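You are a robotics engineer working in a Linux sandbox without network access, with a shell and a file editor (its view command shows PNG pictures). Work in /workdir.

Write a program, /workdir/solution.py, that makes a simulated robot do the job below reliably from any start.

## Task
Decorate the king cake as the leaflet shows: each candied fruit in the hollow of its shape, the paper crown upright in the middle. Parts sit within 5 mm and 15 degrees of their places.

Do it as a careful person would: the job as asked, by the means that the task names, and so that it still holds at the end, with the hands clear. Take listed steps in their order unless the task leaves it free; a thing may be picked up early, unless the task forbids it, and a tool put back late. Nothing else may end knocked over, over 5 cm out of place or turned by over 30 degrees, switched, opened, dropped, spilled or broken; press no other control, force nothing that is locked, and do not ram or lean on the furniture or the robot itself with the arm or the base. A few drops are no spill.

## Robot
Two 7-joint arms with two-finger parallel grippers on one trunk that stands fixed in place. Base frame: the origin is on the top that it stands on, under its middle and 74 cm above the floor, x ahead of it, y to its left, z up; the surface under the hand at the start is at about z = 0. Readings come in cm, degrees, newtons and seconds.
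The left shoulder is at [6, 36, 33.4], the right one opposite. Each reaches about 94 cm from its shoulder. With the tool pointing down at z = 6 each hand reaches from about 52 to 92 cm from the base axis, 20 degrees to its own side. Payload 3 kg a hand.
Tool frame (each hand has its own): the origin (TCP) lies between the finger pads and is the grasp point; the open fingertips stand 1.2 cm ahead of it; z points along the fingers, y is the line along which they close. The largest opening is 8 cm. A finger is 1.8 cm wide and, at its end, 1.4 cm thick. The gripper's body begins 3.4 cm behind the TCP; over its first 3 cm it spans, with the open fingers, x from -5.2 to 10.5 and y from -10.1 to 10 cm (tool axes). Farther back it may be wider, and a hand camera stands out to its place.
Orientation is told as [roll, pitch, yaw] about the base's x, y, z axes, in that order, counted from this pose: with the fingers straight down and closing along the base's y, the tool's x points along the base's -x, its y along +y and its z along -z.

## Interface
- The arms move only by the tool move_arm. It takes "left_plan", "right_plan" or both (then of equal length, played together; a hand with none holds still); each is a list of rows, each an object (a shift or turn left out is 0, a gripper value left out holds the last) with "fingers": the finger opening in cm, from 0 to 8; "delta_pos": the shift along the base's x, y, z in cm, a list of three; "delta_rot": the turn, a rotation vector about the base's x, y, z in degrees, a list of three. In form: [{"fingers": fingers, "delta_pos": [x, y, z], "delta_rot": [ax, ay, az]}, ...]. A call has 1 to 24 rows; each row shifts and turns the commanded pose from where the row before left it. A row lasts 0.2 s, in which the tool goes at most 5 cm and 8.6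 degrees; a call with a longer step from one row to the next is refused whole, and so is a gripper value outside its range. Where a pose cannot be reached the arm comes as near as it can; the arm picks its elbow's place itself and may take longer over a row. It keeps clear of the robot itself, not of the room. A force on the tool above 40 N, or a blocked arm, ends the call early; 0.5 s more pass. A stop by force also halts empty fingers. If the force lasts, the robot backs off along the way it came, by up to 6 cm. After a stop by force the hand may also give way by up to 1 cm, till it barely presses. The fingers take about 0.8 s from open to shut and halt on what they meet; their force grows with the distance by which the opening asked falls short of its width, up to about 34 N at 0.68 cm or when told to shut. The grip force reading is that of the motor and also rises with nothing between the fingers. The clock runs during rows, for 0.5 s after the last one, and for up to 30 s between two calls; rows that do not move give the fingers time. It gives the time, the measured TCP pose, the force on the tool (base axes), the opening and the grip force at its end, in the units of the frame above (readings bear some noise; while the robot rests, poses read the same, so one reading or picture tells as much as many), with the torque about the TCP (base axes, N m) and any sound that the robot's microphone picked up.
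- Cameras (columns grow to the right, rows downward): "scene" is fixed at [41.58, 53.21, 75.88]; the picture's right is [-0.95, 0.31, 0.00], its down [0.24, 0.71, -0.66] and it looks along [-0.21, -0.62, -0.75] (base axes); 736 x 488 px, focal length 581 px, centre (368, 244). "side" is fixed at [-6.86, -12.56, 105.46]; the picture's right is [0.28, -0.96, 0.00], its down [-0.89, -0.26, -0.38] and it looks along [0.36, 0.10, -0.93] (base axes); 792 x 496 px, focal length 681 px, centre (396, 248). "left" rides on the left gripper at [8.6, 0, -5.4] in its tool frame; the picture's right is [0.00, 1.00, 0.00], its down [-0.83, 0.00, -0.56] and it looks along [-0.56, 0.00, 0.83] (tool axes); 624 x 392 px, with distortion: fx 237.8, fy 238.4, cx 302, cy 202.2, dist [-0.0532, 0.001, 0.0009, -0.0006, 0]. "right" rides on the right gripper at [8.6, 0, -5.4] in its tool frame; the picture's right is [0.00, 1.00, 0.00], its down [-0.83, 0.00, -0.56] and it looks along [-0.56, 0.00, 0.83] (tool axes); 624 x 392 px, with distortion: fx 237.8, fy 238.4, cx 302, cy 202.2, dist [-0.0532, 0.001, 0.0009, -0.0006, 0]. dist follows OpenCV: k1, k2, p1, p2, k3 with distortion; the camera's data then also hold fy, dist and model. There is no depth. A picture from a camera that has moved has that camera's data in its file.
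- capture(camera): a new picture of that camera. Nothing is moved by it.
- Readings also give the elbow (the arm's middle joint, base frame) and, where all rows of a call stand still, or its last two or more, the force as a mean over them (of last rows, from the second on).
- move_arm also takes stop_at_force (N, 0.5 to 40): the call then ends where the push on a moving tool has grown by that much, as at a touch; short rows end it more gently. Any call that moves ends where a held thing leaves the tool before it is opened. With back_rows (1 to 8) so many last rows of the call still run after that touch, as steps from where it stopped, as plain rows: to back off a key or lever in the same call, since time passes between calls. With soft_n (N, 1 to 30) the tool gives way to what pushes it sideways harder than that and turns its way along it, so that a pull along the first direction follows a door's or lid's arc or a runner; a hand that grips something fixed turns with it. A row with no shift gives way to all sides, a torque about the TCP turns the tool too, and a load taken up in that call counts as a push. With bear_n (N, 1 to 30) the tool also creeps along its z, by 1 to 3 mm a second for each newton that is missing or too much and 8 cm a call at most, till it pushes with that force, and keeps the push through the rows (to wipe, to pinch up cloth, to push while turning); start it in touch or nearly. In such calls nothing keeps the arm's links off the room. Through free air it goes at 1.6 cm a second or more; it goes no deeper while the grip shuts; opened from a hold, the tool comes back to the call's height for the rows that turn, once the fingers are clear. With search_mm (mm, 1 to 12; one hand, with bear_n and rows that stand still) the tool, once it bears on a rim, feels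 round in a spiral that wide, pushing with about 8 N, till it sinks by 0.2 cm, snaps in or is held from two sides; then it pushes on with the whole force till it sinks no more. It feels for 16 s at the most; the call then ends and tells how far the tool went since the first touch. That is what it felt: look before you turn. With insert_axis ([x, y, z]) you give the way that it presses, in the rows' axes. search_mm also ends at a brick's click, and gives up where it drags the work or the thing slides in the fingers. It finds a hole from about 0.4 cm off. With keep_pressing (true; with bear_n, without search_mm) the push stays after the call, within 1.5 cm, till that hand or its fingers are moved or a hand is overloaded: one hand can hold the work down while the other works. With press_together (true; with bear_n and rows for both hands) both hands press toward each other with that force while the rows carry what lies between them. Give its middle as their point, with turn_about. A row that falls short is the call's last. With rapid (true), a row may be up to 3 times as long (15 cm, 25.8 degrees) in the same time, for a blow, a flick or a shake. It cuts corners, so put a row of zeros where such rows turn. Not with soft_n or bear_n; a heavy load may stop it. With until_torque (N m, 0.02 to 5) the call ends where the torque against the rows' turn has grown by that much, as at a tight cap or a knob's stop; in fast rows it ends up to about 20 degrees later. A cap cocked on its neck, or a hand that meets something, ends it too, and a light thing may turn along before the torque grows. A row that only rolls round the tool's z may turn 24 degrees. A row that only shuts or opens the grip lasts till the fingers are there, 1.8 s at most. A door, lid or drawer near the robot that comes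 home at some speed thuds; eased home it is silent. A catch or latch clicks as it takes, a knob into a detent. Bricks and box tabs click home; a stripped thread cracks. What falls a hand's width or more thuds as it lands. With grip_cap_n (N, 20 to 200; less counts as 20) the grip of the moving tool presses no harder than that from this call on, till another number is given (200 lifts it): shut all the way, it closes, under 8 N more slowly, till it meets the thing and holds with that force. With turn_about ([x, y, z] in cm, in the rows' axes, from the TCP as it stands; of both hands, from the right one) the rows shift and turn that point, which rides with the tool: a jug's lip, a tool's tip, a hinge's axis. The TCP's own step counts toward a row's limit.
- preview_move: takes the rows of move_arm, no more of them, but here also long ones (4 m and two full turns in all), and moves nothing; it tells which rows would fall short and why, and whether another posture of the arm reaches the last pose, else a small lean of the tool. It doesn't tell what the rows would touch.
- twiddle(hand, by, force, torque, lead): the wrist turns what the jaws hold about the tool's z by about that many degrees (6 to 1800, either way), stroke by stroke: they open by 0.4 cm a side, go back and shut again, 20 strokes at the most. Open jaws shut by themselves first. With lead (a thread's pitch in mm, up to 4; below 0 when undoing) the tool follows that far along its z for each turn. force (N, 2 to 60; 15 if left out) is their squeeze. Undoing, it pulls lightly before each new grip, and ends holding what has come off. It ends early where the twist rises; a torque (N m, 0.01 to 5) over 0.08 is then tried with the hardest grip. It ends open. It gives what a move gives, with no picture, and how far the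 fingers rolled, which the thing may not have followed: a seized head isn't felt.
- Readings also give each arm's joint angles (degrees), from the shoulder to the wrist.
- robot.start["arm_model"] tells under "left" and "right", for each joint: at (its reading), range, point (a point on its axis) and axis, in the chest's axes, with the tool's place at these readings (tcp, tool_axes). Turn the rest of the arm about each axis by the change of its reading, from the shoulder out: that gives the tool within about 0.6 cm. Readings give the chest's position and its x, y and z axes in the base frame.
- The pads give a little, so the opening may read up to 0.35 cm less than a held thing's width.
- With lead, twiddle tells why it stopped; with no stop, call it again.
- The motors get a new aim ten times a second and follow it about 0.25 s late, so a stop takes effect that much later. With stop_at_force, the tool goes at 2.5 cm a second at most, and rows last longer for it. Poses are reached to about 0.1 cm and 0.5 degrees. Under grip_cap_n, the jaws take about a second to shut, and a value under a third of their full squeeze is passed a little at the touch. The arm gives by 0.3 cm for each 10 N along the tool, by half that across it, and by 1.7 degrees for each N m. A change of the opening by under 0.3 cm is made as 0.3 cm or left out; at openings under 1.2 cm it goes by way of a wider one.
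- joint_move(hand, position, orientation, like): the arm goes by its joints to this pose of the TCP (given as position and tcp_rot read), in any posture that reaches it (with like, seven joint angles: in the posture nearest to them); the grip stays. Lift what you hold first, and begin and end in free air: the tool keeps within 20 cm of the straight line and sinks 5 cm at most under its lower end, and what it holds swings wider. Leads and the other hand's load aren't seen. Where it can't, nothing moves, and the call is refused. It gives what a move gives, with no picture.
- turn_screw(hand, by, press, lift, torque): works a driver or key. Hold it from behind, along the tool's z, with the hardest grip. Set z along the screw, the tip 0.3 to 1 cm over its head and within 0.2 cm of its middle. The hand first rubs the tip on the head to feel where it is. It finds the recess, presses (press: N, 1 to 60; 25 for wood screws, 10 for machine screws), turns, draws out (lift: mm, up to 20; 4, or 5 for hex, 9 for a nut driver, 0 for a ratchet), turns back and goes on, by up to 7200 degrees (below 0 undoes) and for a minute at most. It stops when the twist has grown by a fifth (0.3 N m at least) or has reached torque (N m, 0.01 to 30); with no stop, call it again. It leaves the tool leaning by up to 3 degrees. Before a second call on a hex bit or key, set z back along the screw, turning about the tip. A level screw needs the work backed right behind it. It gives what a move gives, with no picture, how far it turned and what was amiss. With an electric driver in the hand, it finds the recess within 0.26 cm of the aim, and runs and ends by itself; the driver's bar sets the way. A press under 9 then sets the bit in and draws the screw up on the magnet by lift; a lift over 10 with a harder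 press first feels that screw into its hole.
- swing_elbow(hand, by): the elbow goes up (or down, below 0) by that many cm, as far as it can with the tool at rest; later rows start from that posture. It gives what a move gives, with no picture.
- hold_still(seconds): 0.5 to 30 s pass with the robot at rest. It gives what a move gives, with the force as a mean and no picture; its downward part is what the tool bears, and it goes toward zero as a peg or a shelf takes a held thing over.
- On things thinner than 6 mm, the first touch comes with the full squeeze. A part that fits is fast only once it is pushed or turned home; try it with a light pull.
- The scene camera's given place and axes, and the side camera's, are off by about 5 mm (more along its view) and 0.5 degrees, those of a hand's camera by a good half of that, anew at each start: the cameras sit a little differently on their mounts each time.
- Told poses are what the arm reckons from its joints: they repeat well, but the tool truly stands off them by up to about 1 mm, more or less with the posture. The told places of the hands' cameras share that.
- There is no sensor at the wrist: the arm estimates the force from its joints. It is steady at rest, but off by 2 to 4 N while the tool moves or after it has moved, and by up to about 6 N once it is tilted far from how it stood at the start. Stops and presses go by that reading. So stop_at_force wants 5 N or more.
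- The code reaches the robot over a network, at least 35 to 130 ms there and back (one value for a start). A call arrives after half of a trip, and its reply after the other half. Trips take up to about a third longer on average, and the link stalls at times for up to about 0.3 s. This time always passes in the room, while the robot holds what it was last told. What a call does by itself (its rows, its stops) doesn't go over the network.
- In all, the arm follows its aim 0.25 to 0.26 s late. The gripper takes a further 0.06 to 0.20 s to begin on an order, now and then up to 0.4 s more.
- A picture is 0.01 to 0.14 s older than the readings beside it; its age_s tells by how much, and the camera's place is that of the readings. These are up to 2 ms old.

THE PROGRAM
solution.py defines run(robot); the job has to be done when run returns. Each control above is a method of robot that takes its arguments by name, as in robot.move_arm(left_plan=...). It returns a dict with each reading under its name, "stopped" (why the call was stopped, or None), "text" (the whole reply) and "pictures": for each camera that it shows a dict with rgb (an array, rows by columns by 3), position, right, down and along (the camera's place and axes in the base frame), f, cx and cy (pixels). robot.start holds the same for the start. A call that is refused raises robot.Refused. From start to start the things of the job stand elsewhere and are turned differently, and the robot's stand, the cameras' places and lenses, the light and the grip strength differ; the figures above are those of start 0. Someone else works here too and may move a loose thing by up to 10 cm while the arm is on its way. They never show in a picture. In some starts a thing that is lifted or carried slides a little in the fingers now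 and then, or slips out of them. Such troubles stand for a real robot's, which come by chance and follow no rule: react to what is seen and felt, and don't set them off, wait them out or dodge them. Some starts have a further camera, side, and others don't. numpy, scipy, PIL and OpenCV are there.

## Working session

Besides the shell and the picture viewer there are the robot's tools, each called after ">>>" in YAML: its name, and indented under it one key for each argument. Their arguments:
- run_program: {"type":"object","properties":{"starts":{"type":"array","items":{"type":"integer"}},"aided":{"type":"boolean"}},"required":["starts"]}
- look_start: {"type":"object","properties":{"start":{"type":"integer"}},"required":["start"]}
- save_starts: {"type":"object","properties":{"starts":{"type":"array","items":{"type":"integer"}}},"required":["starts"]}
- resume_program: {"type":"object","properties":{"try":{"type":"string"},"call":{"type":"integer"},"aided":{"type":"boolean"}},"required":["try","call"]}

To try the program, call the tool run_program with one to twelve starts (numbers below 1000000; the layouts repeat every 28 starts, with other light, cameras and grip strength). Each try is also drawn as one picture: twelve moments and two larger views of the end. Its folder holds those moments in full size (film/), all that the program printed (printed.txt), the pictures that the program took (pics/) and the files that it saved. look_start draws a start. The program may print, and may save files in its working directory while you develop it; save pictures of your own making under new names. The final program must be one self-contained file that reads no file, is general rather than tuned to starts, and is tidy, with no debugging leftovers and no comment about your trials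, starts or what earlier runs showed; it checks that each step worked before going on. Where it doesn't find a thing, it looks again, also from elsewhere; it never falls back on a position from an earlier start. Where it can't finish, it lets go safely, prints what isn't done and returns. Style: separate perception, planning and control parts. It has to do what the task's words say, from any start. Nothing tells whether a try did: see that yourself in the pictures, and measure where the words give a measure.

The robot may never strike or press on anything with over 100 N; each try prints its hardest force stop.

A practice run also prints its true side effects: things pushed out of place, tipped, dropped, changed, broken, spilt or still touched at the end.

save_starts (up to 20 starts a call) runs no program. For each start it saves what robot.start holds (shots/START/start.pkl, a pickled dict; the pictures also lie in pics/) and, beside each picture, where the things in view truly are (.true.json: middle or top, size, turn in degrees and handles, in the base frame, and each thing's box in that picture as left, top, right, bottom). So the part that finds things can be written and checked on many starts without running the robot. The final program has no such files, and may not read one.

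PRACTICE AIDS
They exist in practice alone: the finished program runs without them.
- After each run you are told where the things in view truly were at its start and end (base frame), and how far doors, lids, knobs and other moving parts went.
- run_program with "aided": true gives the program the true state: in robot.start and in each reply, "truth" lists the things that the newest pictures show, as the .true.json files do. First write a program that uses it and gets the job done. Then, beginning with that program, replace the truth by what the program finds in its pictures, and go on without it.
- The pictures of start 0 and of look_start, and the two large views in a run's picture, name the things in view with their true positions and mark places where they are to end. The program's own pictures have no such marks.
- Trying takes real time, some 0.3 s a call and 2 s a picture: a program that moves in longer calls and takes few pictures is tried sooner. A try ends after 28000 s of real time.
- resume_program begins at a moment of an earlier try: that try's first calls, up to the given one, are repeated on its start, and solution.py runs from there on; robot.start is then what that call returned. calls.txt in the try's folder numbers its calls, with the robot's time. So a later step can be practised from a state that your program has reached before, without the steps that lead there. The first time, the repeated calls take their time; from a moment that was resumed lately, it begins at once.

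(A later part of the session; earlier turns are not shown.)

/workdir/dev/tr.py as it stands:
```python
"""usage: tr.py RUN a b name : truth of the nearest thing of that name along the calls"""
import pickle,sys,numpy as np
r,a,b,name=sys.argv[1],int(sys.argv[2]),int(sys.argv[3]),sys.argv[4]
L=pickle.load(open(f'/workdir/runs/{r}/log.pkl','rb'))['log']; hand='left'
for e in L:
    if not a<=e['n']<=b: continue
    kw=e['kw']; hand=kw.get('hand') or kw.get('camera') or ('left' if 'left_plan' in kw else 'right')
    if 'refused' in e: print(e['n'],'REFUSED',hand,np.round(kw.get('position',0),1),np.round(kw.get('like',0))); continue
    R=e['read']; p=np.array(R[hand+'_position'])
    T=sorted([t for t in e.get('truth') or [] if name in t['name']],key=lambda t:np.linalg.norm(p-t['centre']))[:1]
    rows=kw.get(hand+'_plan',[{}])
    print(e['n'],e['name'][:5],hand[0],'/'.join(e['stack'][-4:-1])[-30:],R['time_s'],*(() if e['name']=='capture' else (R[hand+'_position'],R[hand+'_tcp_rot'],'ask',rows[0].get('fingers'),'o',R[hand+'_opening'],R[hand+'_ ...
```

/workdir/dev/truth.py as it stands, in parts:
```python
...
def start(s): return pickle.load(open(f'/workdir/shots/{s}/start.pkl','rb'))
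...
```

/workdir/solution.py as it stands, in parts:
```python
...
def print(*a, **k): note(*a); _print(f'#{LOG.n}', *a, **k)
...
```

```bash
cd /workdir/dev && grep -l grip_cap *.py; cat grips.py; cat gexp3.py | head -70; python grips.py '032_*' | tail -40
```

```text
import pickle,sys,glob,numpy as np
for r in sorted(sum([glob.glob('/workdir/runs/'+a) for a in sys.argv[1:]],[])):
    try: D=pickle.load(open(r+'/log.pkl','rb')); L=D['log']
    except Exception: continue
    last=None; out=[]
    for e in L:
        if 'refused' in e: continue
        if e['name']=='move_arm' and 'grip_gently' in e['stack']:
            h='left' if 'left_plan' in e['kw'] else 'right'; a=e['kw'][h+'_plan'][-1].get('fingers'); R=e['read']
            if a is not None and a<last[h+'_opening']: out.append('%s%.2f>%.2f=%.2f %.0fN %.1fs%s'%(h[0],last[h+'_opening'],a,R[h+'_opening'],R[h+'_grip_force'],R['time_s']-last['time_s'],'S' if R['stopped'] else ''))
        last=e['read']
    print(r[14:],' | '.join(out))
import pickle, random
def run(robot):
    h=min(('left','right'),key=lambda h:robot.start[h+'_position'][2]); t=[robot.start['time_s']]; R=random.Random(1)
    def rd(r):
        dt=r['time_s']-t[0]; t[0]=r['time_s']
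        return (r[h+'_opening'],r[h+'_grip_force'],round(dt,1),bool(r['stopped']))
    def call(rows,**kw): return rd(robot.move_arm(**{h+'_plan':rows},**kw))
    W=round(robot.start[h+'_opening']-1.3,1); f=open('out.txt','w')
    for w,n,hold in TESTS:
        for k in range(n):
            a=call([{'fingers':round(W+R.uniform(.7,1.6),2),'delta_pos':[0,0,0]}]); 
            b=call([{'fingers':w,'delta_pos':[0,0,.02 if k%2 else -.02]}]); o=[b]+[rd(robot.hold_still(seconds=s)) for s in hold]
            print(w,' '.join('%.2f/%.0f%s'%(x[0],x[1],'S'*x[3]) for x in o),file=f,flush=True,end=' | ' if k%5<4 and k<n-1 else '\n')
            if max(x[1] for x in o)>19 or b[3]: return
032_start103 r3.26>1.66=1.86 8N 1.1s | l3.32>1.66=1.86 8N 1.1s | l3.28>1.66=1.86 10N 1.1s | l2.56>1.22=1.44 6N 1.3s | l2.72>1.22=1.42 6N 1.0s | r2.56>1.22=1.44 7N 1.0s | r4.12>2.37=2.58 10N 1.2s | l4.12>2.37=2.58 9N 1.3s | l4.08>2.37=2.56 9N 1.3s | l3.36>1.74=1.92 9N 1.2s | l3.44>1.74=1.96 8N 1.5s | l3.36>1.74=1.94 7N 1.8s | r6.88>5.32=5.46 7N 1.1s | l6.94>5.32=5.32 0N 2.0s | l6.94>5.17=5.28 4N 1.0s
032_start56 l3.35>1.66=1.87 9N 1.4s | l3.28>1.66=1.85 10N 1.2s | r4.90>3.26=3.40 12N 1.1s | r3.26>1.66=1.87 10N 1.4s | r2.57>1.22=1.42 9N 1.2s | r2.72>1.22=1.42 10N 1.2s | l2.56>1.22=1.40 10N 1.2s | r4.10>2.37=2.54 10N 1.9s | r4.14>2.37=2.57 9N 1.9s | l4.10>2.37=2.56 11N 1.4s | r3.38>1.74=1.93 10N 1.4s | r3.40>1.74=1.91 9N 1.1s | r3.40>1.74=1.94 10N 1.3s | r6.89>5.32=5.33 1N 1.2s
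032_start68 l3.34>1.66=1.82 12N 1.0s | l3.34>1.66=1.82 12N 1.1s | l3.34>1.66=1.86 10N 1.1s | l2.55>1.22=1.41 10N 1.2s | l2.70>1.22=1.41 10N 1.1s | r2.74>1.22=1.41 10N 1.2s | r4.10>2.37=2.51 8N 1.7s | l4.10>2.37=2.55 11N 1.7s | l4.07>2.37=2.55 12N 1.0s | l3.42>1.74=1.94 11N 1.2s | l3.42>1.74=1.94 10N 1.8s | l3.46>1.74=1.90 12N 1.2s | r6.92>5.32=5.36 2N 1.0s
032_start69 r3.28>1.66=1.87 9N 1.1s | l3.30>1.66=1.89 8N 1.1s | l3.28>1.66=1.87 8N 1.1s | l2.56>1.22=1.43 10N 1.2s | r2.56>1.22=1.43 10N 1.1s | r2.73>1.22=1.43 7N 1.1s | r4.14>2.37=2.58 8N 1.1s | r4.09>2.37=2.58 8N 1.5s | r4.07>2.37=2.58 8N 1.1s | r3.38>1.74=1.95 8N 1.1s | l3.42>1.74=1.95 8N 1.0s | l3.36>1.74=1.95 9N 1.1s | r6.89>5.32=5.40 3N 1.1s | l6.91>5.32=5.38 3N 1.5s | r3.40>1.74=1.93 7N 1.3s
032_start70 l3.25>1.66=1.85 12N 1.3s | l3.25>1.66=1.82 14N 1.4s | l2.73>1.66=1.82 12N 1.1s | l2.62>1.22=1.40 12N 1.3s | l2.69>1.22=1.40 13N 1.2s | r2.69>1.22=1.40 12N 1.3s | l4.09>2.37=2.48 15N 1.2s | l4.13>2.37=2.55 11N 1.7s | l4.13>2.37=2.55 12N 1.8s | l3.46>1.74=1.89 11N 1.8s | l3.39>1.74=1.93 9N 1.1s | l3.43>1.74=1.89 12N 1.2s | r6.89>5.32=5.39 4N 1.2s
032_start71 r3.34>1.66=1.84 10N 1.3s | l3.34>1.66=1.87 11N 1.3s | l3.26>1.66=1.82 12N 1.1s | l2.63>1.22=1.42 11N 1.1s | l2.71>1.22=1.42 11N 1.1s | r2.65>1.22=1.42 11N 1.3s | r4.10>2.37=2.54 13N 1.3s | l4.10>2.37=2.51 8N 1.7s | l4.10>2.37=2.50 7N 1.8s | l3.40>1.74=1.92 11N 1.2s | l3.40>1.74=1.91 11N 1.1s | l3.40>1.74=1.90 10N 1.6s | r6.95>5.32=5.32 5N 1.1s
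032_start72 l3.25>1.66=1.85 10N 1.0s | l3.25>1.66=1.85 10N 1.0s | l3.25>1.66=1.85 11N 1.0s | l2.55>1.22=1.40 10N 1.0s | l2.69>1.22=1.47 11N 1.0s | l2.69>1.22=1.44 8N 1.0s | l2.73>1.22=1.44 11N 1.0s | l4.09>2.37=2.55 10N 1.2s | l4.13>2.37=2.55 10N 1.7s | l4.06>2.37=2.55 10N 1.0s | l3.36>1.74=1.93 10N 1.0s | l3.39>1.74=1.93 10N 1.2s | l3.39>1.74=1.93 9N 1.0s | r6.89>5.32=5.42 4N 1.3s
032_start73 r3.26>1.66=1.89 9N 1.0s | r3.26>1.66=1.89 8N 1.1s | l4.10>2.37=2.62 8N 1.0s | l5.02>3.26=3.36 5N 1.2s | l3.26>1.66=1.89 8N 1.0s | l2.59>1.22=1.41 6N 1.0s | l2.72>1.22=1.44 6N 1.0s | r2.59>1.22=1.44 6N 1.0s | r4.13>2.37=2.59 8N 1.0s | l4.13>2.37=2.62 8N 1.3s | l4.10>2.37=2.62 8N 1.2s | l3.42>1.74=1.95 7N 1.2s | r3.39>1.74=1.95 8N 1.2s | r3.36>1.74=1.95 8N 1.0s | r6.94>5.32=4.99 19N 1.6sS | r6.88>5.32=5.34 2N 1.0s
032_start74 r3.29>1.66=1.89 7N 1.1s | l3.25>1.66=1.89 8N 1.3s | l3.29>1.66=1.89 8N 1.4s | l2.88>1.22=1.43 6N 1.2s | l2.73>1.22=1.43 6N 1.2s | r2.60>1.22=1.43 6N 1.5s | r4.12>2.37=2.64 7N 1.2s | r4.12>2.37=2.64 8N 1.2s | l4.12>2.37=2.60 7N 1.2s | r4.12>2.37=2.64 7N 1.2s | l3.41>1.74=1.95 6N 1.2s | l3.35>1.74=1.95 7N 1.1s | l3.44>1.74=1.98 8N 1.4s | r6.91>5.32=5.39 2N 1.1s
032_start76 r3.29>1.66=1.89 5N 1.3s | r3.29>1.66=1.89 8N 1.2s | l3.35>1.66=1.89 7N 1.1s | r2.60>1.22=1.43 6N 1.2s | r2.73>1.22=1.43 5N 1.1s | r2.73>1.22=1.43 5N 1.2s | r4.12>2.37=2.60 7N 1.3s | r4.12>2.37=2.64 7N 1.4s | r4.12>2.37=2.64 7N 1.4s | r3.41>1.74=1.98 7N 1.2s | r3.38>1.74=1.98 7N 1.3s | l3.41>1.74=1.95 7N 1.3s | r6.91>5.32=5.33 1N 1.3s | r6.94>5.17=5.24 3N 1.0s
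032_start78 l3.30>1.66=1.91 6N 1.2s | l3.30>1.66=1.92 6N 1.2s | l3.30>1.66=1.91 6N 1.2s | l2.60>1.22=1.43 5N 1.2s | l2.73>1.22=1.43 4N 1.2s | l2.73>1.22=1.43 5N 1.2s | l4.13>2.37=2.63 6N 1.1s | l4.12>2.37=2.63 7N 1.2s | r4.10>2.37=2.63 6N 1.2s | l3.42>1.74=1.98 6N 1.4s | l3.38>1.74=1.98 5N 1.1s | l3.35>1.74=1.98 7N 1.1s | r6.92>5.32=5.42 3N 1.4s
032_start87 r3.33>1.66=1.80 15N 1.1s | l3.27>1.66=1.83 13N 1.3s | l4.11>2.37=2.52 13N 2.1s | l5.01>3.26=3.27 1N 1.3s | r3.30>1.66=1.83 12N 1.3s | r2.64>1.22=1.41 12N 1.1s | l2.67>1.22=1.41 13N 1.3s | l2.70>1.22=1.41 17N 1.1s | l4.11>2.37=2.52 10N 1.8s | l4.11>2.37=2.52 12N 1.6s | r4.11>2.37=2.49 9N 1.9s | l3.42>1.74=1.35 26N 1.5sS | l3.39>1.74=1.89 12N 1.1s | l3.39>1.74=1.89 13N 1.5s | l3.39>1.74=1.77 0N 1.1s | l3.39>1.59=1.59 0N 1.0s | l3.39>1.44=1.50 4N 1.0s | l6.87>5.32=5.37 4N 1.1s | l6.87>5.32=5.31 2N 1.3s
```

```bash
cd /workdir && ls runs | head -70 | tr '\n' ' '; ls runs/001* ; grep -l "grip_cap" -r runs --include=*.py --include=*.txt | head; ls runs/*/out.txt
```

```text
003_start0 004_start0 005_start1 005_start12 005_start17 006_start21 007_start0 008_start0 009_start0 009_start19 010_start0 011_start0 012_start0 013_start0 013_start1 013_start18 013_start9 014_start28 014_start31 014_start37 014_start49 015_start37 016_start37 017_start37 018_start28 019_start31 020_start31 021_start59 021_start65 021_start67 021_start75 021_start77 021_start79 022_start59 023_start59 024_start59 025_start59 026_start59 027_start59 028_start59 029_start57 029_start58 029_start60 029_start61 029_start62 029_start63 029_start64 029_start66 030_start63 031_start63 032_start103 032_start56 032_start68 032_start69 032_start70 032_start71 032_start72 032_start73 032_start74 032_start76 032_start78 032_start87 runs/011_start0/solution.py
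runs/004_start0/solution.py
runs/024_start59/out.txt
runs/025_start59/out.txt
runs/026_start59/out.txt
runs/027_start59/out.txt
runs/028_start59/out.txtls: cannot access 'runs/001*': No such file or directory
```

```bash
cd /workdir && grep -n -B3 -A6 "grip_cap" runs/011_start0/solution.py | tail -50; cat runs/011_start0/printed.txt | head -50; for f in runs/02[4-8]_start59/out.txt; do echo $f; cut -c1-230 $f | head -14; done
```

```text
16-        test('C%s'%w,[{'fingers':2.35},{'fingers':w}])
17-        test('G%s'%w,[up(2.63-(2.63-w)*(k+1)/14,.02*(-1)**k) for k in range(14)],w0=2.63)
18-        test('E%s'%w,[{'fingers':w}],soft_n=20)
19:    for w in (1.93,1.83,1.6): test('D%s'%w,[{'fingers':w}],grip_cap_n=20)
20-    call([{'fingers':3.3}])
A1.85 1.94/3.9(1.1) 1.94/2.9(1.0) 1.94/3.1(1.0) 1.94/2.8(1.1) 1.94/3.3(1.2) 1.94/3.5(1.0) 1.94/4.0(1.0) 1.94/3.2(1.0) 1.94/3.2(1.0) 1.94/3.9(1.0)
A1.8 1.94/5.3(1.0) 1.90/5.2(1.6) 1.94/4.3(1.2) 1.90/7.4(1.0) 1.94/4.4(1.0) 1.90/7.2(1.0) 1.94/4.5(1.0) 1.90/7.1(1.0) 1.94/4.6(1.2) 1.86/12.5(1.0)
A1.7 1.86/7.6(1.0) 1.90/6.9(1.2) 1.90/6.7(1.1) 1.90/6.9(1.0) 1.90/6.3(1.6) 1.90/6.3(1.1) 1.90/6.6(1.2) 1.90/6.8(1.0) 1.90/6.9(1.0) 1.90/6.9(1.0)
A1.6 1.82/12.8(1.4) 1.82/12.3(1.0) 1.82/12.0(1.2) 1.82/11.9(1.0) 1.82/11.5(1.2) 1.82/11.7(1.0) 1.82/12.6(1.4) 1.82/12.4(1.0) 1.82/11.5(1.2) 1.82/12.4(1.1)
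B1.93 1.98/2.4(1.2) 1.98/3.0(1.4) 1.71/29.7(1.6) 1.98/1.3(1.2) 1.86/6.1(1.4) 1.86/6.4(1.4) 1.86/5.7(1.2) 1.86/6.4(1.4) 1.86/6.2(1.5) 1.86/6.0(1.4)
B61.93 1.86/5.6(2.2) 1.86/6.2(2.4) 1.86/6.1(2.0) 1.86/6.5(2.2) 1.86/6.1(2.0) 1.86/6.7(2.2) 1.86/5.8(1.8) 1.86/5.4(2.2) 1.86/6.0(2.2) 1.86/6.4(2.3)
C1.93 1.86/5.9(1.4) 1.86/6.3(1.2) 1.86/5.7(1.3) 1.94/2.7(1.2) 1.86/6.4(1.4) 1.86/5.7(1.2) 1.86/6.2(1.2) 1.86/6.5(1.4) 1.86/6.5(1.6) 1.86/5.8(1.2)
G1.93 2.09/0.0(3.4) 2.09/0.0(3.5) 2.09/0.1(3.5) 2.09/0.0(3.4) 2.09/0.0(3.4) 2.09/0.0(3.5) 2.09/0.1(3.4) 2.09/0.1(3.8) 2.09/0.1(3.5) 2.09/0.1(3.4)
E1.93 1.86/6.3(1.0) 1.86/6.0(1.2) 1.86/6.0(1.2) 1.86/5.8(1.3) 1.86/6.6(1.2) 1.86/6.1(1.2) 1.94/2.1(1.0) 1.86/6.1(1.0) 1.86/6.1(1.2) 1.86/5.9(1.0)
B1.83 1.67/31.7(1.3)S 1.67/26.1(1.3)S 1.86/3.5(1.2) 1.86/3.8(1.2) 1.86/4.0(1.2) 1.86/3.8(1.2) 1.86/3.5(1.3) 1.86/3.9(1.2) 1.86/2.8(1.2) 1.86/3.5(1.3)
B61.83 1.86/3.4(2.0) 1.86/3.8(2.0) 1.86/3.4(2.0) 1.86/3.0(2.1) 1.86/3.4(2.0) 1.86/3.6(2.0) 1.86/3.6(2.1) 1.67/25.3(1.2)S 1.86/3.2(2.0) 1.86/3.3(2.0)
C1.83 1.86/3.5(1.2) 1.86/3.8(1.4) 1.86/3.5(1.2) 1.86/3.3(1.2) 1.86/3.1(1.4) 1.86/4.5(1.2) 1.86/3.5(1.2) 1.86/3.8(1.6) 1.86/3.4(1.3) 1.86/3.3(1.2)
G1.83 1.98/0.0(3.4) 1.98/0.0(3.4) 1.98/0.0(3.5) 1.98/0.1(3.4) 1.98/0.0(3.4) 1.98/0.1(3.5) 1.98/0.1(3.5) 1.98/0.1(3.4) 1.98/0.0(3.4) 1.98/0.0(3.5)
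E1.83 1.86/3.4(1.3) 1.86/3.4(1.0) 1.86/3.2(1.0) 1.86/3.3(1.0) 1.86/3.4(1.0) 1.86/3.3(1.0) 1.86/3.5(1.2) 1.86/3.6(1.1) 1.86/3.3(1.0) 1.86/3.5(1.4)
D1.93 2.09/0.0(1.3) 1.94/1.8(1.8) 1.90/2.5(1.8) 1.90/2.8(1.8) 1.94/0.7(1.1) 2.13/0.0(1.2) 1.90/2.2(1.7) 2.17/0.0(1.0) 2.09/0.1(1.2) 2.09/0.2(1.2)
D1.83 1.86/3.2(1.8) 1.67/26.3(1.5)S 1.90/3.1(1.8) 1.86/3.7(1.2) 2.09/0.1(1.2) 1.86/3.5(1.8) 1.86/3.3(1.5) 2.09/0.0(1.2) 1.90/3.0(1.2) 1.90/3.3(1.9)
D1.6 1.82/9.1(1.4) 1.82/9.7(1.4) 1.79/8.7(1.4) 1.79/10.5(1.4) 1.82/9.5(1.5) 1.79/10.9(1.6) 1.82/9.5(1.4) 1.79/10.2(1.4) 1.79/10.5(1.6) 1.82/9.6(1.4)
runs/024_start59/out.txt
2.66 3.71 2.31/3(1.1)S 2.64/0(1.0) 2.64/0(1.1) 2.64/0(1.1)
2.66 4.62 2.64/0(1.0) 2.64/0(1.0) 2.64/0(1.1) 2.64/0(1.0)
2.66 4.52 2.64/0(1.1) 2.64/0(1.1) 2.64/0(1.0) 2.64/0(1.1)
2.66 3.83 2.64/0(1.0) 2.64/0(1.1) 2.64/0(1.0) 2.64/0(1.1)
2.66 4.13 2.64/0(1.0) 2.64/0(1.0) 2.64/0(1.1) 2.64/0(1.0)
2.66 4.13 2.64/0(1.0) 2.64/0(1.0) 2.64/0(1.1) 2.64/0(1.0)
2.66 4.33 2.64/0(1.0) 2.64/0(1.1) 2.64/0(1.0) 2.64/0(1.1)
2.66 4.52 2.64/0(1.2) 2.64/0(1.0) 2.64/0(1.1) 2.64/0(1.0)
2.6 3.64 2.64/0(0.9) 2.64/0(1.1) 2.64/0(1.0) 2.64/0(1.1)
2.6 3.54 2.64/0(0.9) 2.64/0(1.1) 2.64/0(1.0) 2.64/0(1.1)
2.6 4.62 2.64/0(1.0) 2.64/0(1.0) 2.64/0(1.1) 2.64/0(1.1)
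2.6 4.03 2.64/0(1.0) 2.64/0(1.0) 2.64/0(1.1) 2.64/0(1.0)
2.6 4.52 2.64/0(0.9) 2.64/0(1.1) 2.64/0(1.1) 2.64/0(1.0)
2.6 3.54 2.64/0(1.0) 2.64/0(1.0) 2.64/0(1.1) 2.64/0(1.0)
runs/025_start59/out.txt
2.42 3.71 2.57/9 2.57/9 2.57/9 | 2.42 4.56 2.53/10 2.53/10 2.53/10 | 2.42 4.52 2.57/9 2.57/9 2.57/8 | 2.42 3.86 2.57/8 2.55/8 2.55/8
2.42 4.15 2.52/10 2.52/10 2.52/10 | 2.42 4.11 2.52/10 2.52/10 2.52/10 | 2.42 4.32 2.53/10 2.52/10 2.52/10 | 2.42 4.52 2.53/8 2.53/8 2.53/8
2.42 3.64 2.53/8 2.53/8 2.53/8 | 2.42 3.54 2.53/8 2.53/9 2.53/8 | 2.42 4.62 2.53/8 2.53/9 2.53/8 | 2.42 4.03 2.53/8 2.53/8 2.53/8
2.42 4.52 2.52/10 2.53/9 2.53/8 | 2.42 3.54 2.53/8 2.53/8 2.53/8 | 2.42 4.05 2.53/8 2.53/8 2.53/9 | 2.42 4.44 2.52/10 2.52/10 2.52/10
2.42 3.83 2.52/10 2.52/10 2.52/9 | 2.42 4.73 2.53/9 2.53/9 2.53/8 | 2.42 4.62 2.53/8 2.53/8 2.53/9 | 2.42 3.54 2.53/8 2.53/8 2.53/8
2.42 3.54 2.52/10 2.52/10 2.52/9 | 2.42 4.22 2.53/9 2.53/9 2.53/9 | 2.42 4.73 2.48/14 2.53/9 2.53/9 | 2.42 4.03 2.55/7 2.55/7 2.55/6
2.42 3.76 2.52/10 2.53/8 2.53/8 | 2.42 4.03 2.55/7 2.55/7 2.55/7 | 2.42 3.55 2.52/8 2.52/9 2.52/8 | 2.42 3.83 2.52/8 2.52/8 2.52/8
2.42 4.11 2.52/8 2.52/9 2.52/9 | 2.42 4.11 2.48/15 2.19/27 2.40/0 | 
runs/026_start59/out.txt
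2.31 2.43/8 2.43/8 2.43/8 | 2.31 2.45/8 2.43/8 2.43/9 | 2.31 2.43/8 2.43/9 2.43/9 | 2.31 2.41/10 2.41/9 2.41/9 | 2.31 2.43/8 2.43/8 2.43/9
2.31 2.40/14 2.43/8 2.43/8 | 2.31 2.41/9 2.41/9 2.41/10 | 2.31 2.43/8 2.43/9 2.43/9 | 2.31 2.43/8 2.43/8 2.43/8 | 2.31 2.43/8 2.43/8 2.43/8
2.31 2.41/10 2.41/10 2.41/10 | 2.31 2.43/8 2.43/8 2.43/9
runs/027_start59/out.txt
1.7 1.84/11 1.84/11 | 1.7 1.84/12 1.84/11 | 1.7 1.85/10 1.85/8 | 1.7 1.85/12 1.84/12 | 1.7 1.85/9 1.85/8
1.7 1.84/12 1.84/12 | 1.7 1.85/9 1.85/9 | 1.7 1.85/10 1.85/10 | 1.7 1.85/9 1.85/9 | 1.7 1.85/9 1.85/9
1.7 1.85/10 1.85/10 | 1.7 1.85/11 1.85/11 | 1.7 1.85/10 1.85/10 | 1.7 1.85/10 1.85/10 | 1.7 1.85/11 1.85/10
1.64 1.84/12 1.84/12 | 1.64 1.84/14 1.84/14 | 1.64 1.84/12 1.84/11 | 1.64 1.80/14 1.80/15 | 1.64 1.80/14 1.80/14
1.64 1.84/12 1.84/12 | 1.64 1.84/12 1.84/12 | 1.64 1.80/15 1.80/15 | 1.64 1.84/12 1.84/12 | 1.64 1.84/12 1.84/12
1.64 1.84/12 1.84/12 | 1.64 1.82/15 1.82/15 | 1.64 1.82/15 1.82/14 | 1.64 1.82/15 1.82/15 | 1.64 1.84/12 1.84/12
1.58 1.80/19 1.80/19 | 1.58 1.80/15 1.82/15 | 1.58 1.80/16 1.80/15 | 1.58 1.80/15 1.80/15 | 1.58 1.80/18 1.80/17
1.58 1.80/19 1.80/18 | 1.58 1.80/18 1.80/19 | 1.58 1.80/18 1.80/18 | 1.58 1.80/18 1.80/18 | 1.58 1.80/18 1.80/18
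runs/028_start59/out.txt
1.8 1.96/9 1.96/8 | 1.8 1.94/10 1.94/10 | 1.8 1.94/9 1.94/9 | 1.8 1.94/10 1.94/10 | 1.8 1.94/9 1.94/8
1.8 1.94/8 1.96/9 | 1.8 1.96/8 1.96/8 | 1.8 1.94/9 1.94/8 | 1.8 1.94/8 1.94/8 | 1.8 1.94/9 1.94/8
1.8 1.94/9 1.94/9 | 1.8 1.94/8 1.94/8 | 1.8 1.94/9 1.94/9 | 1.8 1.94/8 1.94/8 | 1.8 1.94/8 1.94/8
1.74 1.89/11 1.89/11 | 1.74 1.87/13 1.89/11 | 1.74 1.89/11 1.89/12 | 1.74 1.89/13 1.89/11 | 1.74 1.90/10 1.90/10
1.74 1.90/9 1.90/9 | 1.74 1.90/10 1.90/9 | 1.74 1.90/9 1.90/8 | 1.74 1.90/9 1.90/9 | 1.74 1.90/9 1.90/9
1.74 1.89/11 1.87/10 | 1.74 1.90/9 1.90/8 | 1.74 1.89/10 1.89/9 | 1.74 1.89/10 1.89/10 | 1.74 1.87/11 1.87/10
1.68 1.85/12 1.85/12 | 1.68 1.84/12 1.84/12 | 1.68 1.84/12 1.84/12 | 1.68 1.84/12 1.84/11 | 1.68 1.84/12 1.84/11
1.68 1.85/11 1.85/11 | 1.68 1.84/12 1.85/11 | 1.68 1.84/12 1.84/12 | 1.68 1.84/11 1.84/12 | 1.68 1.84/9 1.84/10
```

```bash
cd /workdir && sed -n 1,15p runs/011_start0/solution.py | cut -c1-220; for r in 010_start0 012_start0 015_start37 016_start37 017_start37 019_start31 020_start31 022_start59 023_start59; do echo "== $r $(wc -l < runs/$r/solution.py)"; [ $(wc -l < runs/$r/solution.py) -lt 100 ] && tail -9 runs/$r/solution.py | cut -c1-200;  head -12 runs/$r/printed.txt | cut -c1-200; done
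```

```text
def run(robot):
    h='left'; t=[0]
    def call(rows,**kw):
        r=robot.move_arm(left_plan=rows,**kw); dt=r['time_s']-t[0]; t[0]=r['time_s']
        return '%.2f/%.1f(%.1f)%s'%(r[h+'_opening'],r[h+'_grip_force'],dt,'S' if r['stopped'] else '')
    def test(name,rows,w0=3.3,n=10,**kw):
        o=[]
        for k in range(n):
            call([{'fingers':w0}]); o.append(call(rows,**kw))
        print(name,' '.join(o))
    up=lambda w,s:{'fingers':w,'delta_pos':[0,0,s]}
    for w in (1.85,1.8,1.7,1.6): test('A%s'%w,[{'fingers':w}])
    for w in (1.93,1.83):
        test('B%s'%w,[up(w,.02),up(w,-.02)],w0=2.6)
        test('B6%s'%w,[up(w,.02),up(w,-.02)]*3,w0=2.6)
== 010_start0 15
        o=[]
        for k in range(4): f(3.5); o.append(f(w)[0])
        print('free',w,o)
    for w0 in (3.3,2.4):
      for w in (2.04,2.0,1.98,1.96,1.94,1.92,1.9,1.85):
        o=[]
        for k in range(6):
            f(w0); a=f(w); o.append('%.2f/%.1f%s%s'%(a[0],a[1],'' if a[2]<1.5 else '(%.1f)'%a[2],a[3]))
        print(w0,w,' '.join(o))
free 2.73 [2.74, 2.74, 2.74, 2.74]
free 2.76 [2.74, 2.74, 2.74, 2.74]
free 2.79 [2.85, 2.85, 2.85, 2.85]
free 2.82 [2.85, 2.85, 2.85, 2.85]
free 2.85 [2.85, 2.85, 2.85, 2.85]
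free 2.88 [2.85, 2.85, 2.85, 2.85]
3.3 2.04 2.05/0.2 2.05/0.1 2.05/0.0 2.05/0.0 2.05/0.0 2.05/0.2
3.3 2.0 2.05/0.0 2.05/0.1 2.05/0.0 2.05/0.1 2.05/0.1 2.05/0.0
3.3 1.98 1.98/1.9 2.01/0.8 1.90/6.1 2.01/0.6(5.6) 1.90/5.9 1.79/25.9
3.3 1.96 2.01/0.8 1.90/6.4 1.90/6.1 1.90/5.9 1.90/5.8 1.90/5.9
3.3 1.94 1.98/2.2 1.90/6.6 1.98/2.2 1.90/6.6 1.98/2.1 1.75/28.8(1.5)
3.3 1.92 1.86/6.1 1.94/2.4 1.86/6.7 1.94/2.5 1.86/5.6 1.94/2.5
== 012_start0 17
        for k in range(n):
            a=call([{'fingers':w0}]); o.append((call(rows,**kw),a))
        LOG[name]=o
        print(name,sorted(collections.Counter(round(x[0][1]) for x in o).items()),[x for x in o if x[0][1]>15 or x[0][2]>3 or x[0][3]])
    for w in (1.85,1.78,1.72): test('A%s'%w,[{'fingers':w}])
    test('A2.4-1.8',[{'fingers':1.8}],w0=2.4)
    test('E1.83',[{'fingers':1.83}],soft_n=20)
    test('C1.83',[{'fingers':2.35},{'fingers':1.83}])
    call([{'fingers':3.3}]); pickle.dump(LOG,open('log.pkl','wb'))
A1.85 [(3, 48), (4, 32)] []
A1.78 [(4, 11), (5, 28), (6, 3), (7, 28), (8, 10)] []
A1.72 [(6, 24), (7, 55), (8, 1)] []
A2.4-1.8 [(2, 1), (3, 37), (4, 39), (5, 1), (6, 1), (12, 1)] []
E1.83 [(3, 45), (4, 35)] []
C1.83 [(3, 49), (4, 27), (26, 3), (27, 1)] [((1.67, 25.5, 1.4, True), (3.27, 0.0, 1.0, False)), ((1.71, 25.9, 1.5, True), (3.27, 0.0, 1.0, False)), ((1.71, 26.8, 1.5, True), (3.27, 0.1, 1.0, False)), 
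== 015_start37 15
    def call(rows,**kw): return rd(robot.move_arm(right_plan=rows,**kw))
    def test(name,rows,w0=3.3,n=16,**kw):
        o=[]
        for k in range(n):
            a=call([{'fingers':w0}]); b=call(rows,**kw); c=rd(robot.hold_still(seconds=0.5)); o.append((a,b,c))
        LOG[name]=o
    for w in (1.98,1.94,1.90,1.86,1.82,1.78,1.74,1.70,1.62): test('A%s'%w,[{'fingers':w}])
    for w0 in (2.5,2.9,3.7,4.1): test('A1.82 from %s'%w0,[{'fingers':1.82}],w0)
    call([{'fingers':3.3}]); pickle.dump(LOG,open('log.pkl','wb'))
== 016_start37 15
    def call(rows,**kw): return rd(robot.move_arm(right_plan=rows,**kw))
    def test(w,n=24):
        o=[]
        for k in range(n):
            a=call([{'fingers':round(W+R.uniform(.7,1.4),2)}]); b=call([{'fingers':w}]); c=rd(robot.hold_still(seconds=0.5)); o.append((a,b,c))
        LOG['A%.2f'%w]=o
    W=round(robot.start[h+'_opening']-1.3,1)
    for bite in (.28,.31,.34,.37,.40): test(round(W-bite,2))
    call([{'fingers':W+1.3}]); pickle.dump(LOG,open('log.pkl','wb'))
== 017_start37 15
    def call(rows,**kw): return rd(robot.move_arm(right_plan=rows,**kw))
    def test(w,n=24):
        o=[]
        for k in range(n):
            a=call([{'fingers':round(W+R.uniform(.7,1.4),2)}]); b=call([{'fingers':w}]); c=rd(robot.hold_still(seconds=0.5)); o.append((a,b,c))
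        LOG['A%.2f'%w]=o
    W=round(robot.start[h+'_opening']-1.3,1)
    for bite in (.28,.31,.34,.37,.40): test(round(W-bite,2))
    call([{'fingers':W+1.3}]); pickle.dump(LOG,open('log.pkl','wb'))
== 019_start31 1395
['stopped', 'text', 'time_s', 'left_position', 'left_tcp_rot', 'left_ft_force', 'left_moment', 'left_opening', 'left_grip_force', 'left_joint angles', 'left_elbow', 'right_position', 'right_tcp_rot', 
REF [29.6 -4.8 10.6] [   0.    0. -120.] [ 60.  12.   0. 143.   0.  25. -60.] it found no way there; nothing moved
ok [34.2 14.3 10.3] [  13.5    7.5 -144.7] [  95.6   16.4  -71.1  154.2 -105.8  -15.7   -9.9] [94.9, 16.5, -70.4, 153.9, -106.8, -15.8, -8.8] None
ok [38.1  5.7 10. ] [  18.7   11.3 -134.8] [ 83.7  14.9 -47.4 150.5 -70.5  -2.1 -26.6] [82.1, 14.6, -45.9, 150.4, -71.5, -1.7, -26.0] None
ok [37.  -0.  10.2] [  13.9    9.1 -125.5] [ 71.8  13.4 -23.7 146.8 -35.2  11.4 -43.3] [70.2, 13.4, -22.3, 146.6, -36.4, 11.7, -42.6] None
ok [29.6 -4.8 10.6] [   0.    0. -120.] [ 60.  12.   0. 143.   0.  25. -60.] [60.5, 12.0, -0.5, 143.0, 0.3, 24.9, -60.2] None
== 020_start31 1395
REF [20.5 30.6 10.6] [-0.2 41.2 18.4] [ 68. -62. -96. 171. -50.  77.  61.] it found no way there; nothing moved
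ok [35.8 29.8 20. ] [  4.   21.5 -19.4] [ 24.6 -18.2 -10.3 156.7  -9.8  62.7   1.4] [23.3, -18.0, -9.0, 156.6, -9.3, 62.7, 0.8] None
ok [35.2 32.9 21.2] [  5.4  19.4 -10. ] [ 30.8 -24.4 -22.5 158.8 -15.5  64.8   9.9] [29.1, -24.2, -20.9, 158.8, -14.6, 64.5, 9.2] None
ok [34.  35.2 21.3] [ 4.9 18.7 -2. ] [ 37.  -30.7 -34.8 160.8 -21.2  66.8  18.4] [36.4, -30.4, -34.0, 160.9, -20.9, 66.6, 18.3] None
ok [32.4 36.5 20.2] [ 3.2 19.8  4.8] [ 43.2 -37.  -47.  162.8 -27.   68.9  26.9] [42.0, -36.3, -45.7, 163.0, -26.3, 68.4, 26.3] None
ok [30.3 36.7 18.2] [ 1.3 22.9 10.2] [ 49.4 -43.2 -59.3 164.9 -32.8  70.9  35.5] [50.2, -44.1, -60.1, 164.8, -33.6, 71.5, 36.3] None
ok [27.8 35.7 15.6] [-0.2 27.8 14.2] [ 55.6 -49.5 -71.5 166.9 -38.5  72.9  44. ] [53.6, -46.2, -68.9, 167.4, -35.7, 70.7, 41.3] None
ok [24.6 33.5 12.9] [-0.8 34.1 16.9] [ 61.8 -55.7 -83.8 169.  -44.2  75.   52.5] [61.0, -51.3, -81.5, 169.4, -41.1, 72.0, 49.6] None
REF [20.5 30.6 10.6] [-0.2 41.2 18.4] [ 68. -62. -96. 171. -50.  77.  61.] it found no way there; nothing moved
== 022_start59 18
        o=LOG['A%.2f'%w]=[]
        for k in range(n):
            a=call([{'fingers':round(W+R.uniform(.7,1.4),2)}]); b=call([{'fingers':w}]); c=rd(robot.hold_still(seconds=0.5)); o.append((a,b,c))
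            if c[1]>17: return False
        return True
    for bite in BITES:
        if not test(round(W-bite,2)): break
    call([{'fingers':W+1.3}]); pickle.dump(LOG,open('log.pkl','wb'))
BITES=(.42,.48,.36,.32)
== 023_start59 18
        o=LOG['A%.2f'%w]=[]
        for k in range(n):
            a=call([{'fingers':round(W+R.uniform(.7,1.4),2)}]); b=call([{'fingers':w}]); c=rd(robot.hold_still(seconds=0.5)); o.append((a,b,c))
            if c[1]>17: return False
        return True
    for bite in BITES:
        if not test(round(W-bite,2)): break
    call([{'fingers':W+1.3}]); pickle.dump(LOG,open('log.pkl','wb'))
BITES=(.44,.52,.60)
```

```bash
cd /workdir/dev && python tr.py 032_start87 326 350 crown | cut -c1-220; python tr.py 032_start72 120 128 strip | cut -c1-220
```

```text
326 joint l swing/joint_move/arrive 470.4 [9.17, -14.67, 12.77] [0.1, 29.9, 20.2] ask None o 6.87 0.1  [([9.2, -14.8, 2.0], -113.0, 0)]
327 captu l pick_up/sight/look 470.4 [([9.2, -14.8, 2.0], -113.0, 0)]
328 move_ l move/arrive/drive 472.9 [9.34, -14.58, 5.83] [0.0, 30.0, 22.1] ask None o 6.87 0.1  [([9.2, -14.8, 2.0], -113.0, 0)]
329 captu l pick_up/sight/look 472.9 [([9.2, -14.8, 2.0], -113.0, 0)]
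330 move_ l move/arrive/drive 475.6 [9.31, -14.56, 4.04] [0.1, 30.0, 22.1] ask None o 6.87 0.0  [([9.2, -14.8, 2.0], -113.0, 0)]
331 captu l carry_out/pick_up/look 475.6 [([9.2, -14.8, 2.0], -113.0, 0)]
332 move_ l f/grip_gently/set_fingers 476.7 [9.33, -14.62, 4.12] [0.0, 30.0, 22.1] ask 5.32 o 5.37 3.6  [([9.1, -14.7, 2.0], -113.0, 0)]
333 move_ l move/arrive/drive 478.0 [9.34, -14.6, 11.7] [-0.1, 29.9, 22.1] ask None o 5.28 0.0 stopped in row 5 (left hand): the held thing left  [([9.1, -14.7, 2.0], -113.0, 0)]
334 captu l do_step/recover/look 478.0 [([9.1, -14.7, 2.0], -113.0, 0)]
335 move_ l move/arrive/drive 478.9 [9.31, -14.56, 12.55] [0.1, 30.0, 22.1] ask None o 5.28 0.1  [([9.1, -14.7, 2.0], -113.0, 0)]
336 joint l swing/joint_move/arrive 481.4 [24.23, 3.26, 21.73] [63.9, 54.0, 92.0] ask None o 5.28 0.0  [([9.1, -14.7, 2.0], -113.0, 0)]
337 joint l swing/joint_move/arrive 484.1 [44.15, 58.06, 36.02] [0.2, 0.0, 30.1] ask None o 5.28 0.1  [([9.1, -14.7, 2.0], -113.0, 0)]
338 joint r swing/joint_move/arrive 486.6 [12.31, -12.9, 17.63] [-0.2, 23.5, 30.2] ask None o 3.39 0.0  [([9.1, -14.7, 2.0], -113.0, 0)]
339 captu r look_at/look_from/look 486.6 [([9.1, -14.7, 2.0], -113.0, 0)]
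340 joint r swing/joint_move/arrive 493.0 [49.33, -43.64, 35.99] [0.0, 0.1, -100.1] ask None o 3.39 0.1  [([9.1, -14.7, 2.0], -113.0, 0)]
341 move_ l carry_out/pick_up/set_fingers 494.4 [44.12, 57.98, 36.04] [0.2, 0.0, 30.0] ask 6.9 o 6.87 0.1  [([9.1, -14.7, 2.0], -113.0, 0)]
342 joint l swing/joint_move/arrive 496.7 [48.24, 11.3, 24.77] [-12.2, 12.8, 17.2] ask None o 6.87 0.1  [([9.1, -14.7, 2.0], -113.0, 0)]
343 joint l swing/joint_move/arrive 498.9 [9.21, -14.53, 12.74] [0.0, 30.0, 16.6] ask None o 6.87 0.1  [([9.1, -14.7, 2.0], -113.0, 0)]
344 captu l pick_up/sight/look 498.9 [([9.1, -14.7, 2.0], -113.0, 0)]
345 move_ l move/arrive/drive 501.0 [9.29, -14.52, 5.83] [-0.1, 30.2, 22.5] ask None o 6.87 0.1  [([9.1, -14.7, 2.0], -113.0, 0)]
346 captu l pick_up/sight/look 501.0 [([9.1, -14.7, 2.0], -113.0, 0)]
347 move_ l move/arrive/drive 503.6 [9.27, -14.53, 4.08] [-0.1, 30.1, 22.5] ask None o 6.87 0.1  [([9.1, -14.7, 2.0], -113.0, 0)]
348 captu l carry_out/pick_up/look 503.6 [([9.1, -14.7, 2.0], -113.0, 0)]
349 move_ l f/grip_gently/set_fingers 504.9 [9.27, -14.53, 4.06] [-0.1, 30.1, 22.5] ask 5.32 o 5.31 1.6  [([9.1, -14.7, 2.0], -113.0, 0)]
350 move_ l move/arrive/drive 506.6 [9.29, -14.53, 12.82] [-0.1, 30.1, 22.5] ask None o 5.31 1.1  [([9.1, -14.6, 10.8], -113.0, 0)]
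120 move_ l move/arrive/drive 166.3 [21.66, -21.19, 5.16] [-7.1, 9.8, 24.0] ask None o 2.69 0.0  [([21.7, -21.4, 1.1], 26.0, 0)]
121 captu l pick_up/sight/look 166.3 [([21.7, -21.4, 1.1], 26.0, 0)]
122 move_ l move/arrive/drive 168.3 [21.71, -21.2, 2.39] [-7.1, 9.8, 24.0] ask None o 2.69 0.0  [([21.7, -21.4, 1.1], 26.0, 0)]
123 captu l carry_out/pick_up/look 168.3 [([21.7, -21.4, 1.1], 26.0, 0)]
124 move_ l f/grip_gently/set_fingers 169.3 [21.7, -21.2, 2.39] [-7.1, 9.8, 24.0] ask 1.22 o 1.47 10.8  [([21.6, -21.3, 1.1], 25.0, 0)]
125 move_ l move/arrive/drive 170.8 [21.62, -21.14, 10.62] [-7.2, 9.7, 24.0] ask None o 1.19 0.1 stopped in row 5 (left hand): the held thing left  [([21.8, -21.6, 1.1], 27.0, 0)]
126 captu l do_step/recover/look 170.8 [([21.8, -21.6, 1.1], 27.0, 0)]
127 move_ l move/arrive/drive 171.6 [21.64, -21.14, 12.6] [-7.2, 9.7, 24.0] ask None o 1.19 0.1  [([21.8, -21.6, 1.1], 27.0, 0)]
128 joint l swing/joint_move/arrive 173.8 [55.34, 15.21, 25.61] [-3.8, 4.8, 70.5] ask None o 1.19 0.0  [([29.6, 9.2, 5.6], 120.0, 0)]
```

```bash
cd /workdir && cat > dev/gexp4.py <<'EOF'
import random, collections
def run(robot):
    h=min(('left','right'),key=lambda h:robot.start[h+'_position'][2]); t=[robot.start['time_s']]; R=random.Random(1)
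    def rd(r):
        dt=r['time_s']-t[0]; t[0]=r['time_s']
        return (r[h+'_opening'],r[h+'_grip_force'],round(dt,1),bool(r['stopped']))
    def call(rows,**kw): return rd(robot.move_arm(**{h+'_plan':rows},**kw))
    W=round(robot.start[h+'_opening']-1.3,1); f=open('out.txt','w')
    for name,n,rows,kw in TESTS:
        o=[]
        for k in range(n):
            call([{'fingers':round(W+R.uniform(.9,1.5),2)}])
            o.append((call(rows,**kw),rd(robot.hold_still(seconds=0.5))))
        bad=[x for x in o if max(x[0][1],x[1][1])>LIM or x[0][3] or x[1][3]]
        print(name,'latched',len(bad),'of',n,sorted(collections.Counter((x[1][0],round(x[1][1])) for x in o if x not in bad).items()),bad[:5],file=f,flush=True)
    call([{'fingers':W+1.3}])
EOF
cp dev/gexp4.py solution.py; cat >> solution.py <<'EOF'
LIM=16
F=lambda w:[{'fingers':w}]
TESTS=[('A5.32',40,F(5.32),{}),('A5.2',40,F(5.2),{}),('A5.1',40,F(5.1),{}),('A5.0',30,F(5.0),{}),('soft',40,F(5.32),dict(soft_n=20)),('stop',40,F(5.32),dict(stop_at_force=30)),('A5.4',30,F(5.4),{})]
EOF
```

```text
(no output)
```

>>> resume_program:
  try: "032_start87"
  call: 331

```text
start 87: the program ran to its end; ended at 1307 s after 781 calls; force stops 0; side effects: rei cherry1 broken; rei crown broken; picture: runs/033_start87/film.png
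truly, at the start (base frame, cm): candied orange middle [19.8, 30.1, 1.2], turned 38.0 degrees; candied cherry middle [28.1, -26.6, 1.4], turned -11.0 degrees; candied pumpkin strip middle [27.5, 26.0, 1.1], turned 29.0 degrees; candied fig middle [39.2, -19.5, 1.8], turned -20.0 degrees; candied orange middle [33.8, -26.3, 1.2], turned 25.0 degrees; candied cherry middle [30.3, 34.1, 1.4], turned 40.0 degrees; candied pumpkin strip middle [27.5, -19.9, 1.1], turned 27.0 degrees; candied fig middle [21.6, 23.9, 1.8], turned 5.0 degrees; candied orange middle [32.7, 27.8, 1.2], turned 5.0 degrees; candied cherry middle [25.2, 31.9, 1.4], turned 19.0 degrees; candied pumpkin strip middle [39.7, -26.0, 1.1], turned -19.0 degrees; candied fig middle [33.5, -19.6, 1.8], turned 21.0 degrees; paper crown middle [9.2, -14.8, 2.0], turned -113.0 degrees; leaflet middle [61.4, -7.6, 13.3], turned -88.0 degrees; fruit dish middle [26.2, 29.0, 0.6], turned -70.0 degrees; cinnamon shaker middle [34.7, 55.5, 4.1], turned -90.0 degrees
truly, at the end (base frame, cm): candied orange middle [25.6, 1.9, 5.6], turned -179.0 degrees; candied cherry middle [40.9, -2.0, 5.8], turned 48.0 degrees; candied pumpkin strip middle [29.6, 9.2, 5.6], turned -60.0 degrees; candied fig middle [26.6, 6.0, 6.2], turned 14.0 degrees; candied orange middle [37.8, 9.1, 5.6], turned 59.0 degrees; candied cherry middle [33.6, 10.2, 5.8], turned 12.0 degrees; candied pumpkin strip middle [29.6, -5.2, 5.6], turned 60.0 degrees; candied fig middle [40.8, 6.2, 6.2], turned 21.0 degrees; candied orange middle [37.9, -5.1, 5.6], turned -61.0 degrees; candied cherry middle [26.6, -2.1, 5.8], turned -4.0 degrees; candied pumpkin strip middle [42.0, 2.0, 5.6], turned 1.0 degrees; candied fig middle [33.8, -6.2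, 6.2], turned 51.0 degrees; paper crown middle [9.1, -14.8, 2.0], turned -113.0 degrees; fruit dish middle [33.5, -22.9, 0.6], turned -86.0 degrees; king cake middle [33.7, 2.0, 2.8], turned -90.0 degrees
```

```bash
cd /workdir && cat runs/033*/out.txt
```

```text
A5.32 latched 3 of 40 [((5.19, 3), 1), ((5.19, 4), 3), ((5.22, 5), 2), ((5.34, 3), 1), ((5.37, 3), 1), ((5.37, 4), 10), ((5.4, 4), 18), ((5.4, 5), 1)] [((5.34, 2.5, 1.4, True), (5.37, 3.6, 1.1, False)), ((5.22, 5.4, 1.1, True), (5.19, 4.0, 1.1, False)), ((5.19, 3.8, 1.1, True), (5.19, 4.3, 1.0, False))]
A5.2 latched 8 of 40 [((5.19, 0), 25), ((5.22, 2), 1), ((5.22, 3), 6)] [((5.16, 4.3, 1.2, True), (5.16, 3.7, 1.1, False)), ((5.16, 3.5, 1.1, True), (5.16, 3.4, 1.1, False)), ((5.16, 3.7, 1.4, True), (5.16, 3.7, 1.1, False)), ((5.16, 3.9, 1.2, True), (5.16, 4.2, 1.1, False)), ((5.16, 4.3, 1.2, True), (5.16, 3.8, 1.1, False))]
A5.1 latched 0 of 40 [((5.13, 0), 40)] []
A5.0 latched 1 of 30 [((4.86, 3), 1), ((4.86, 4), 2), ((4.98, 1), 1), ((4.98, 2), 1), ((5.01, 1), 2), ((5.04, 0), 22)] [((4.98, 1.5, 1.1, True), (4.98, 1.1, 1.1, False))]
soft latched 0 of 40 [((5.34, 0), 40)] []
stop latched 0 of 40 [((5.34, 0), 40)] []
A5.4 latched 0 of 30 [((5.46, 0), 30)] []
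```

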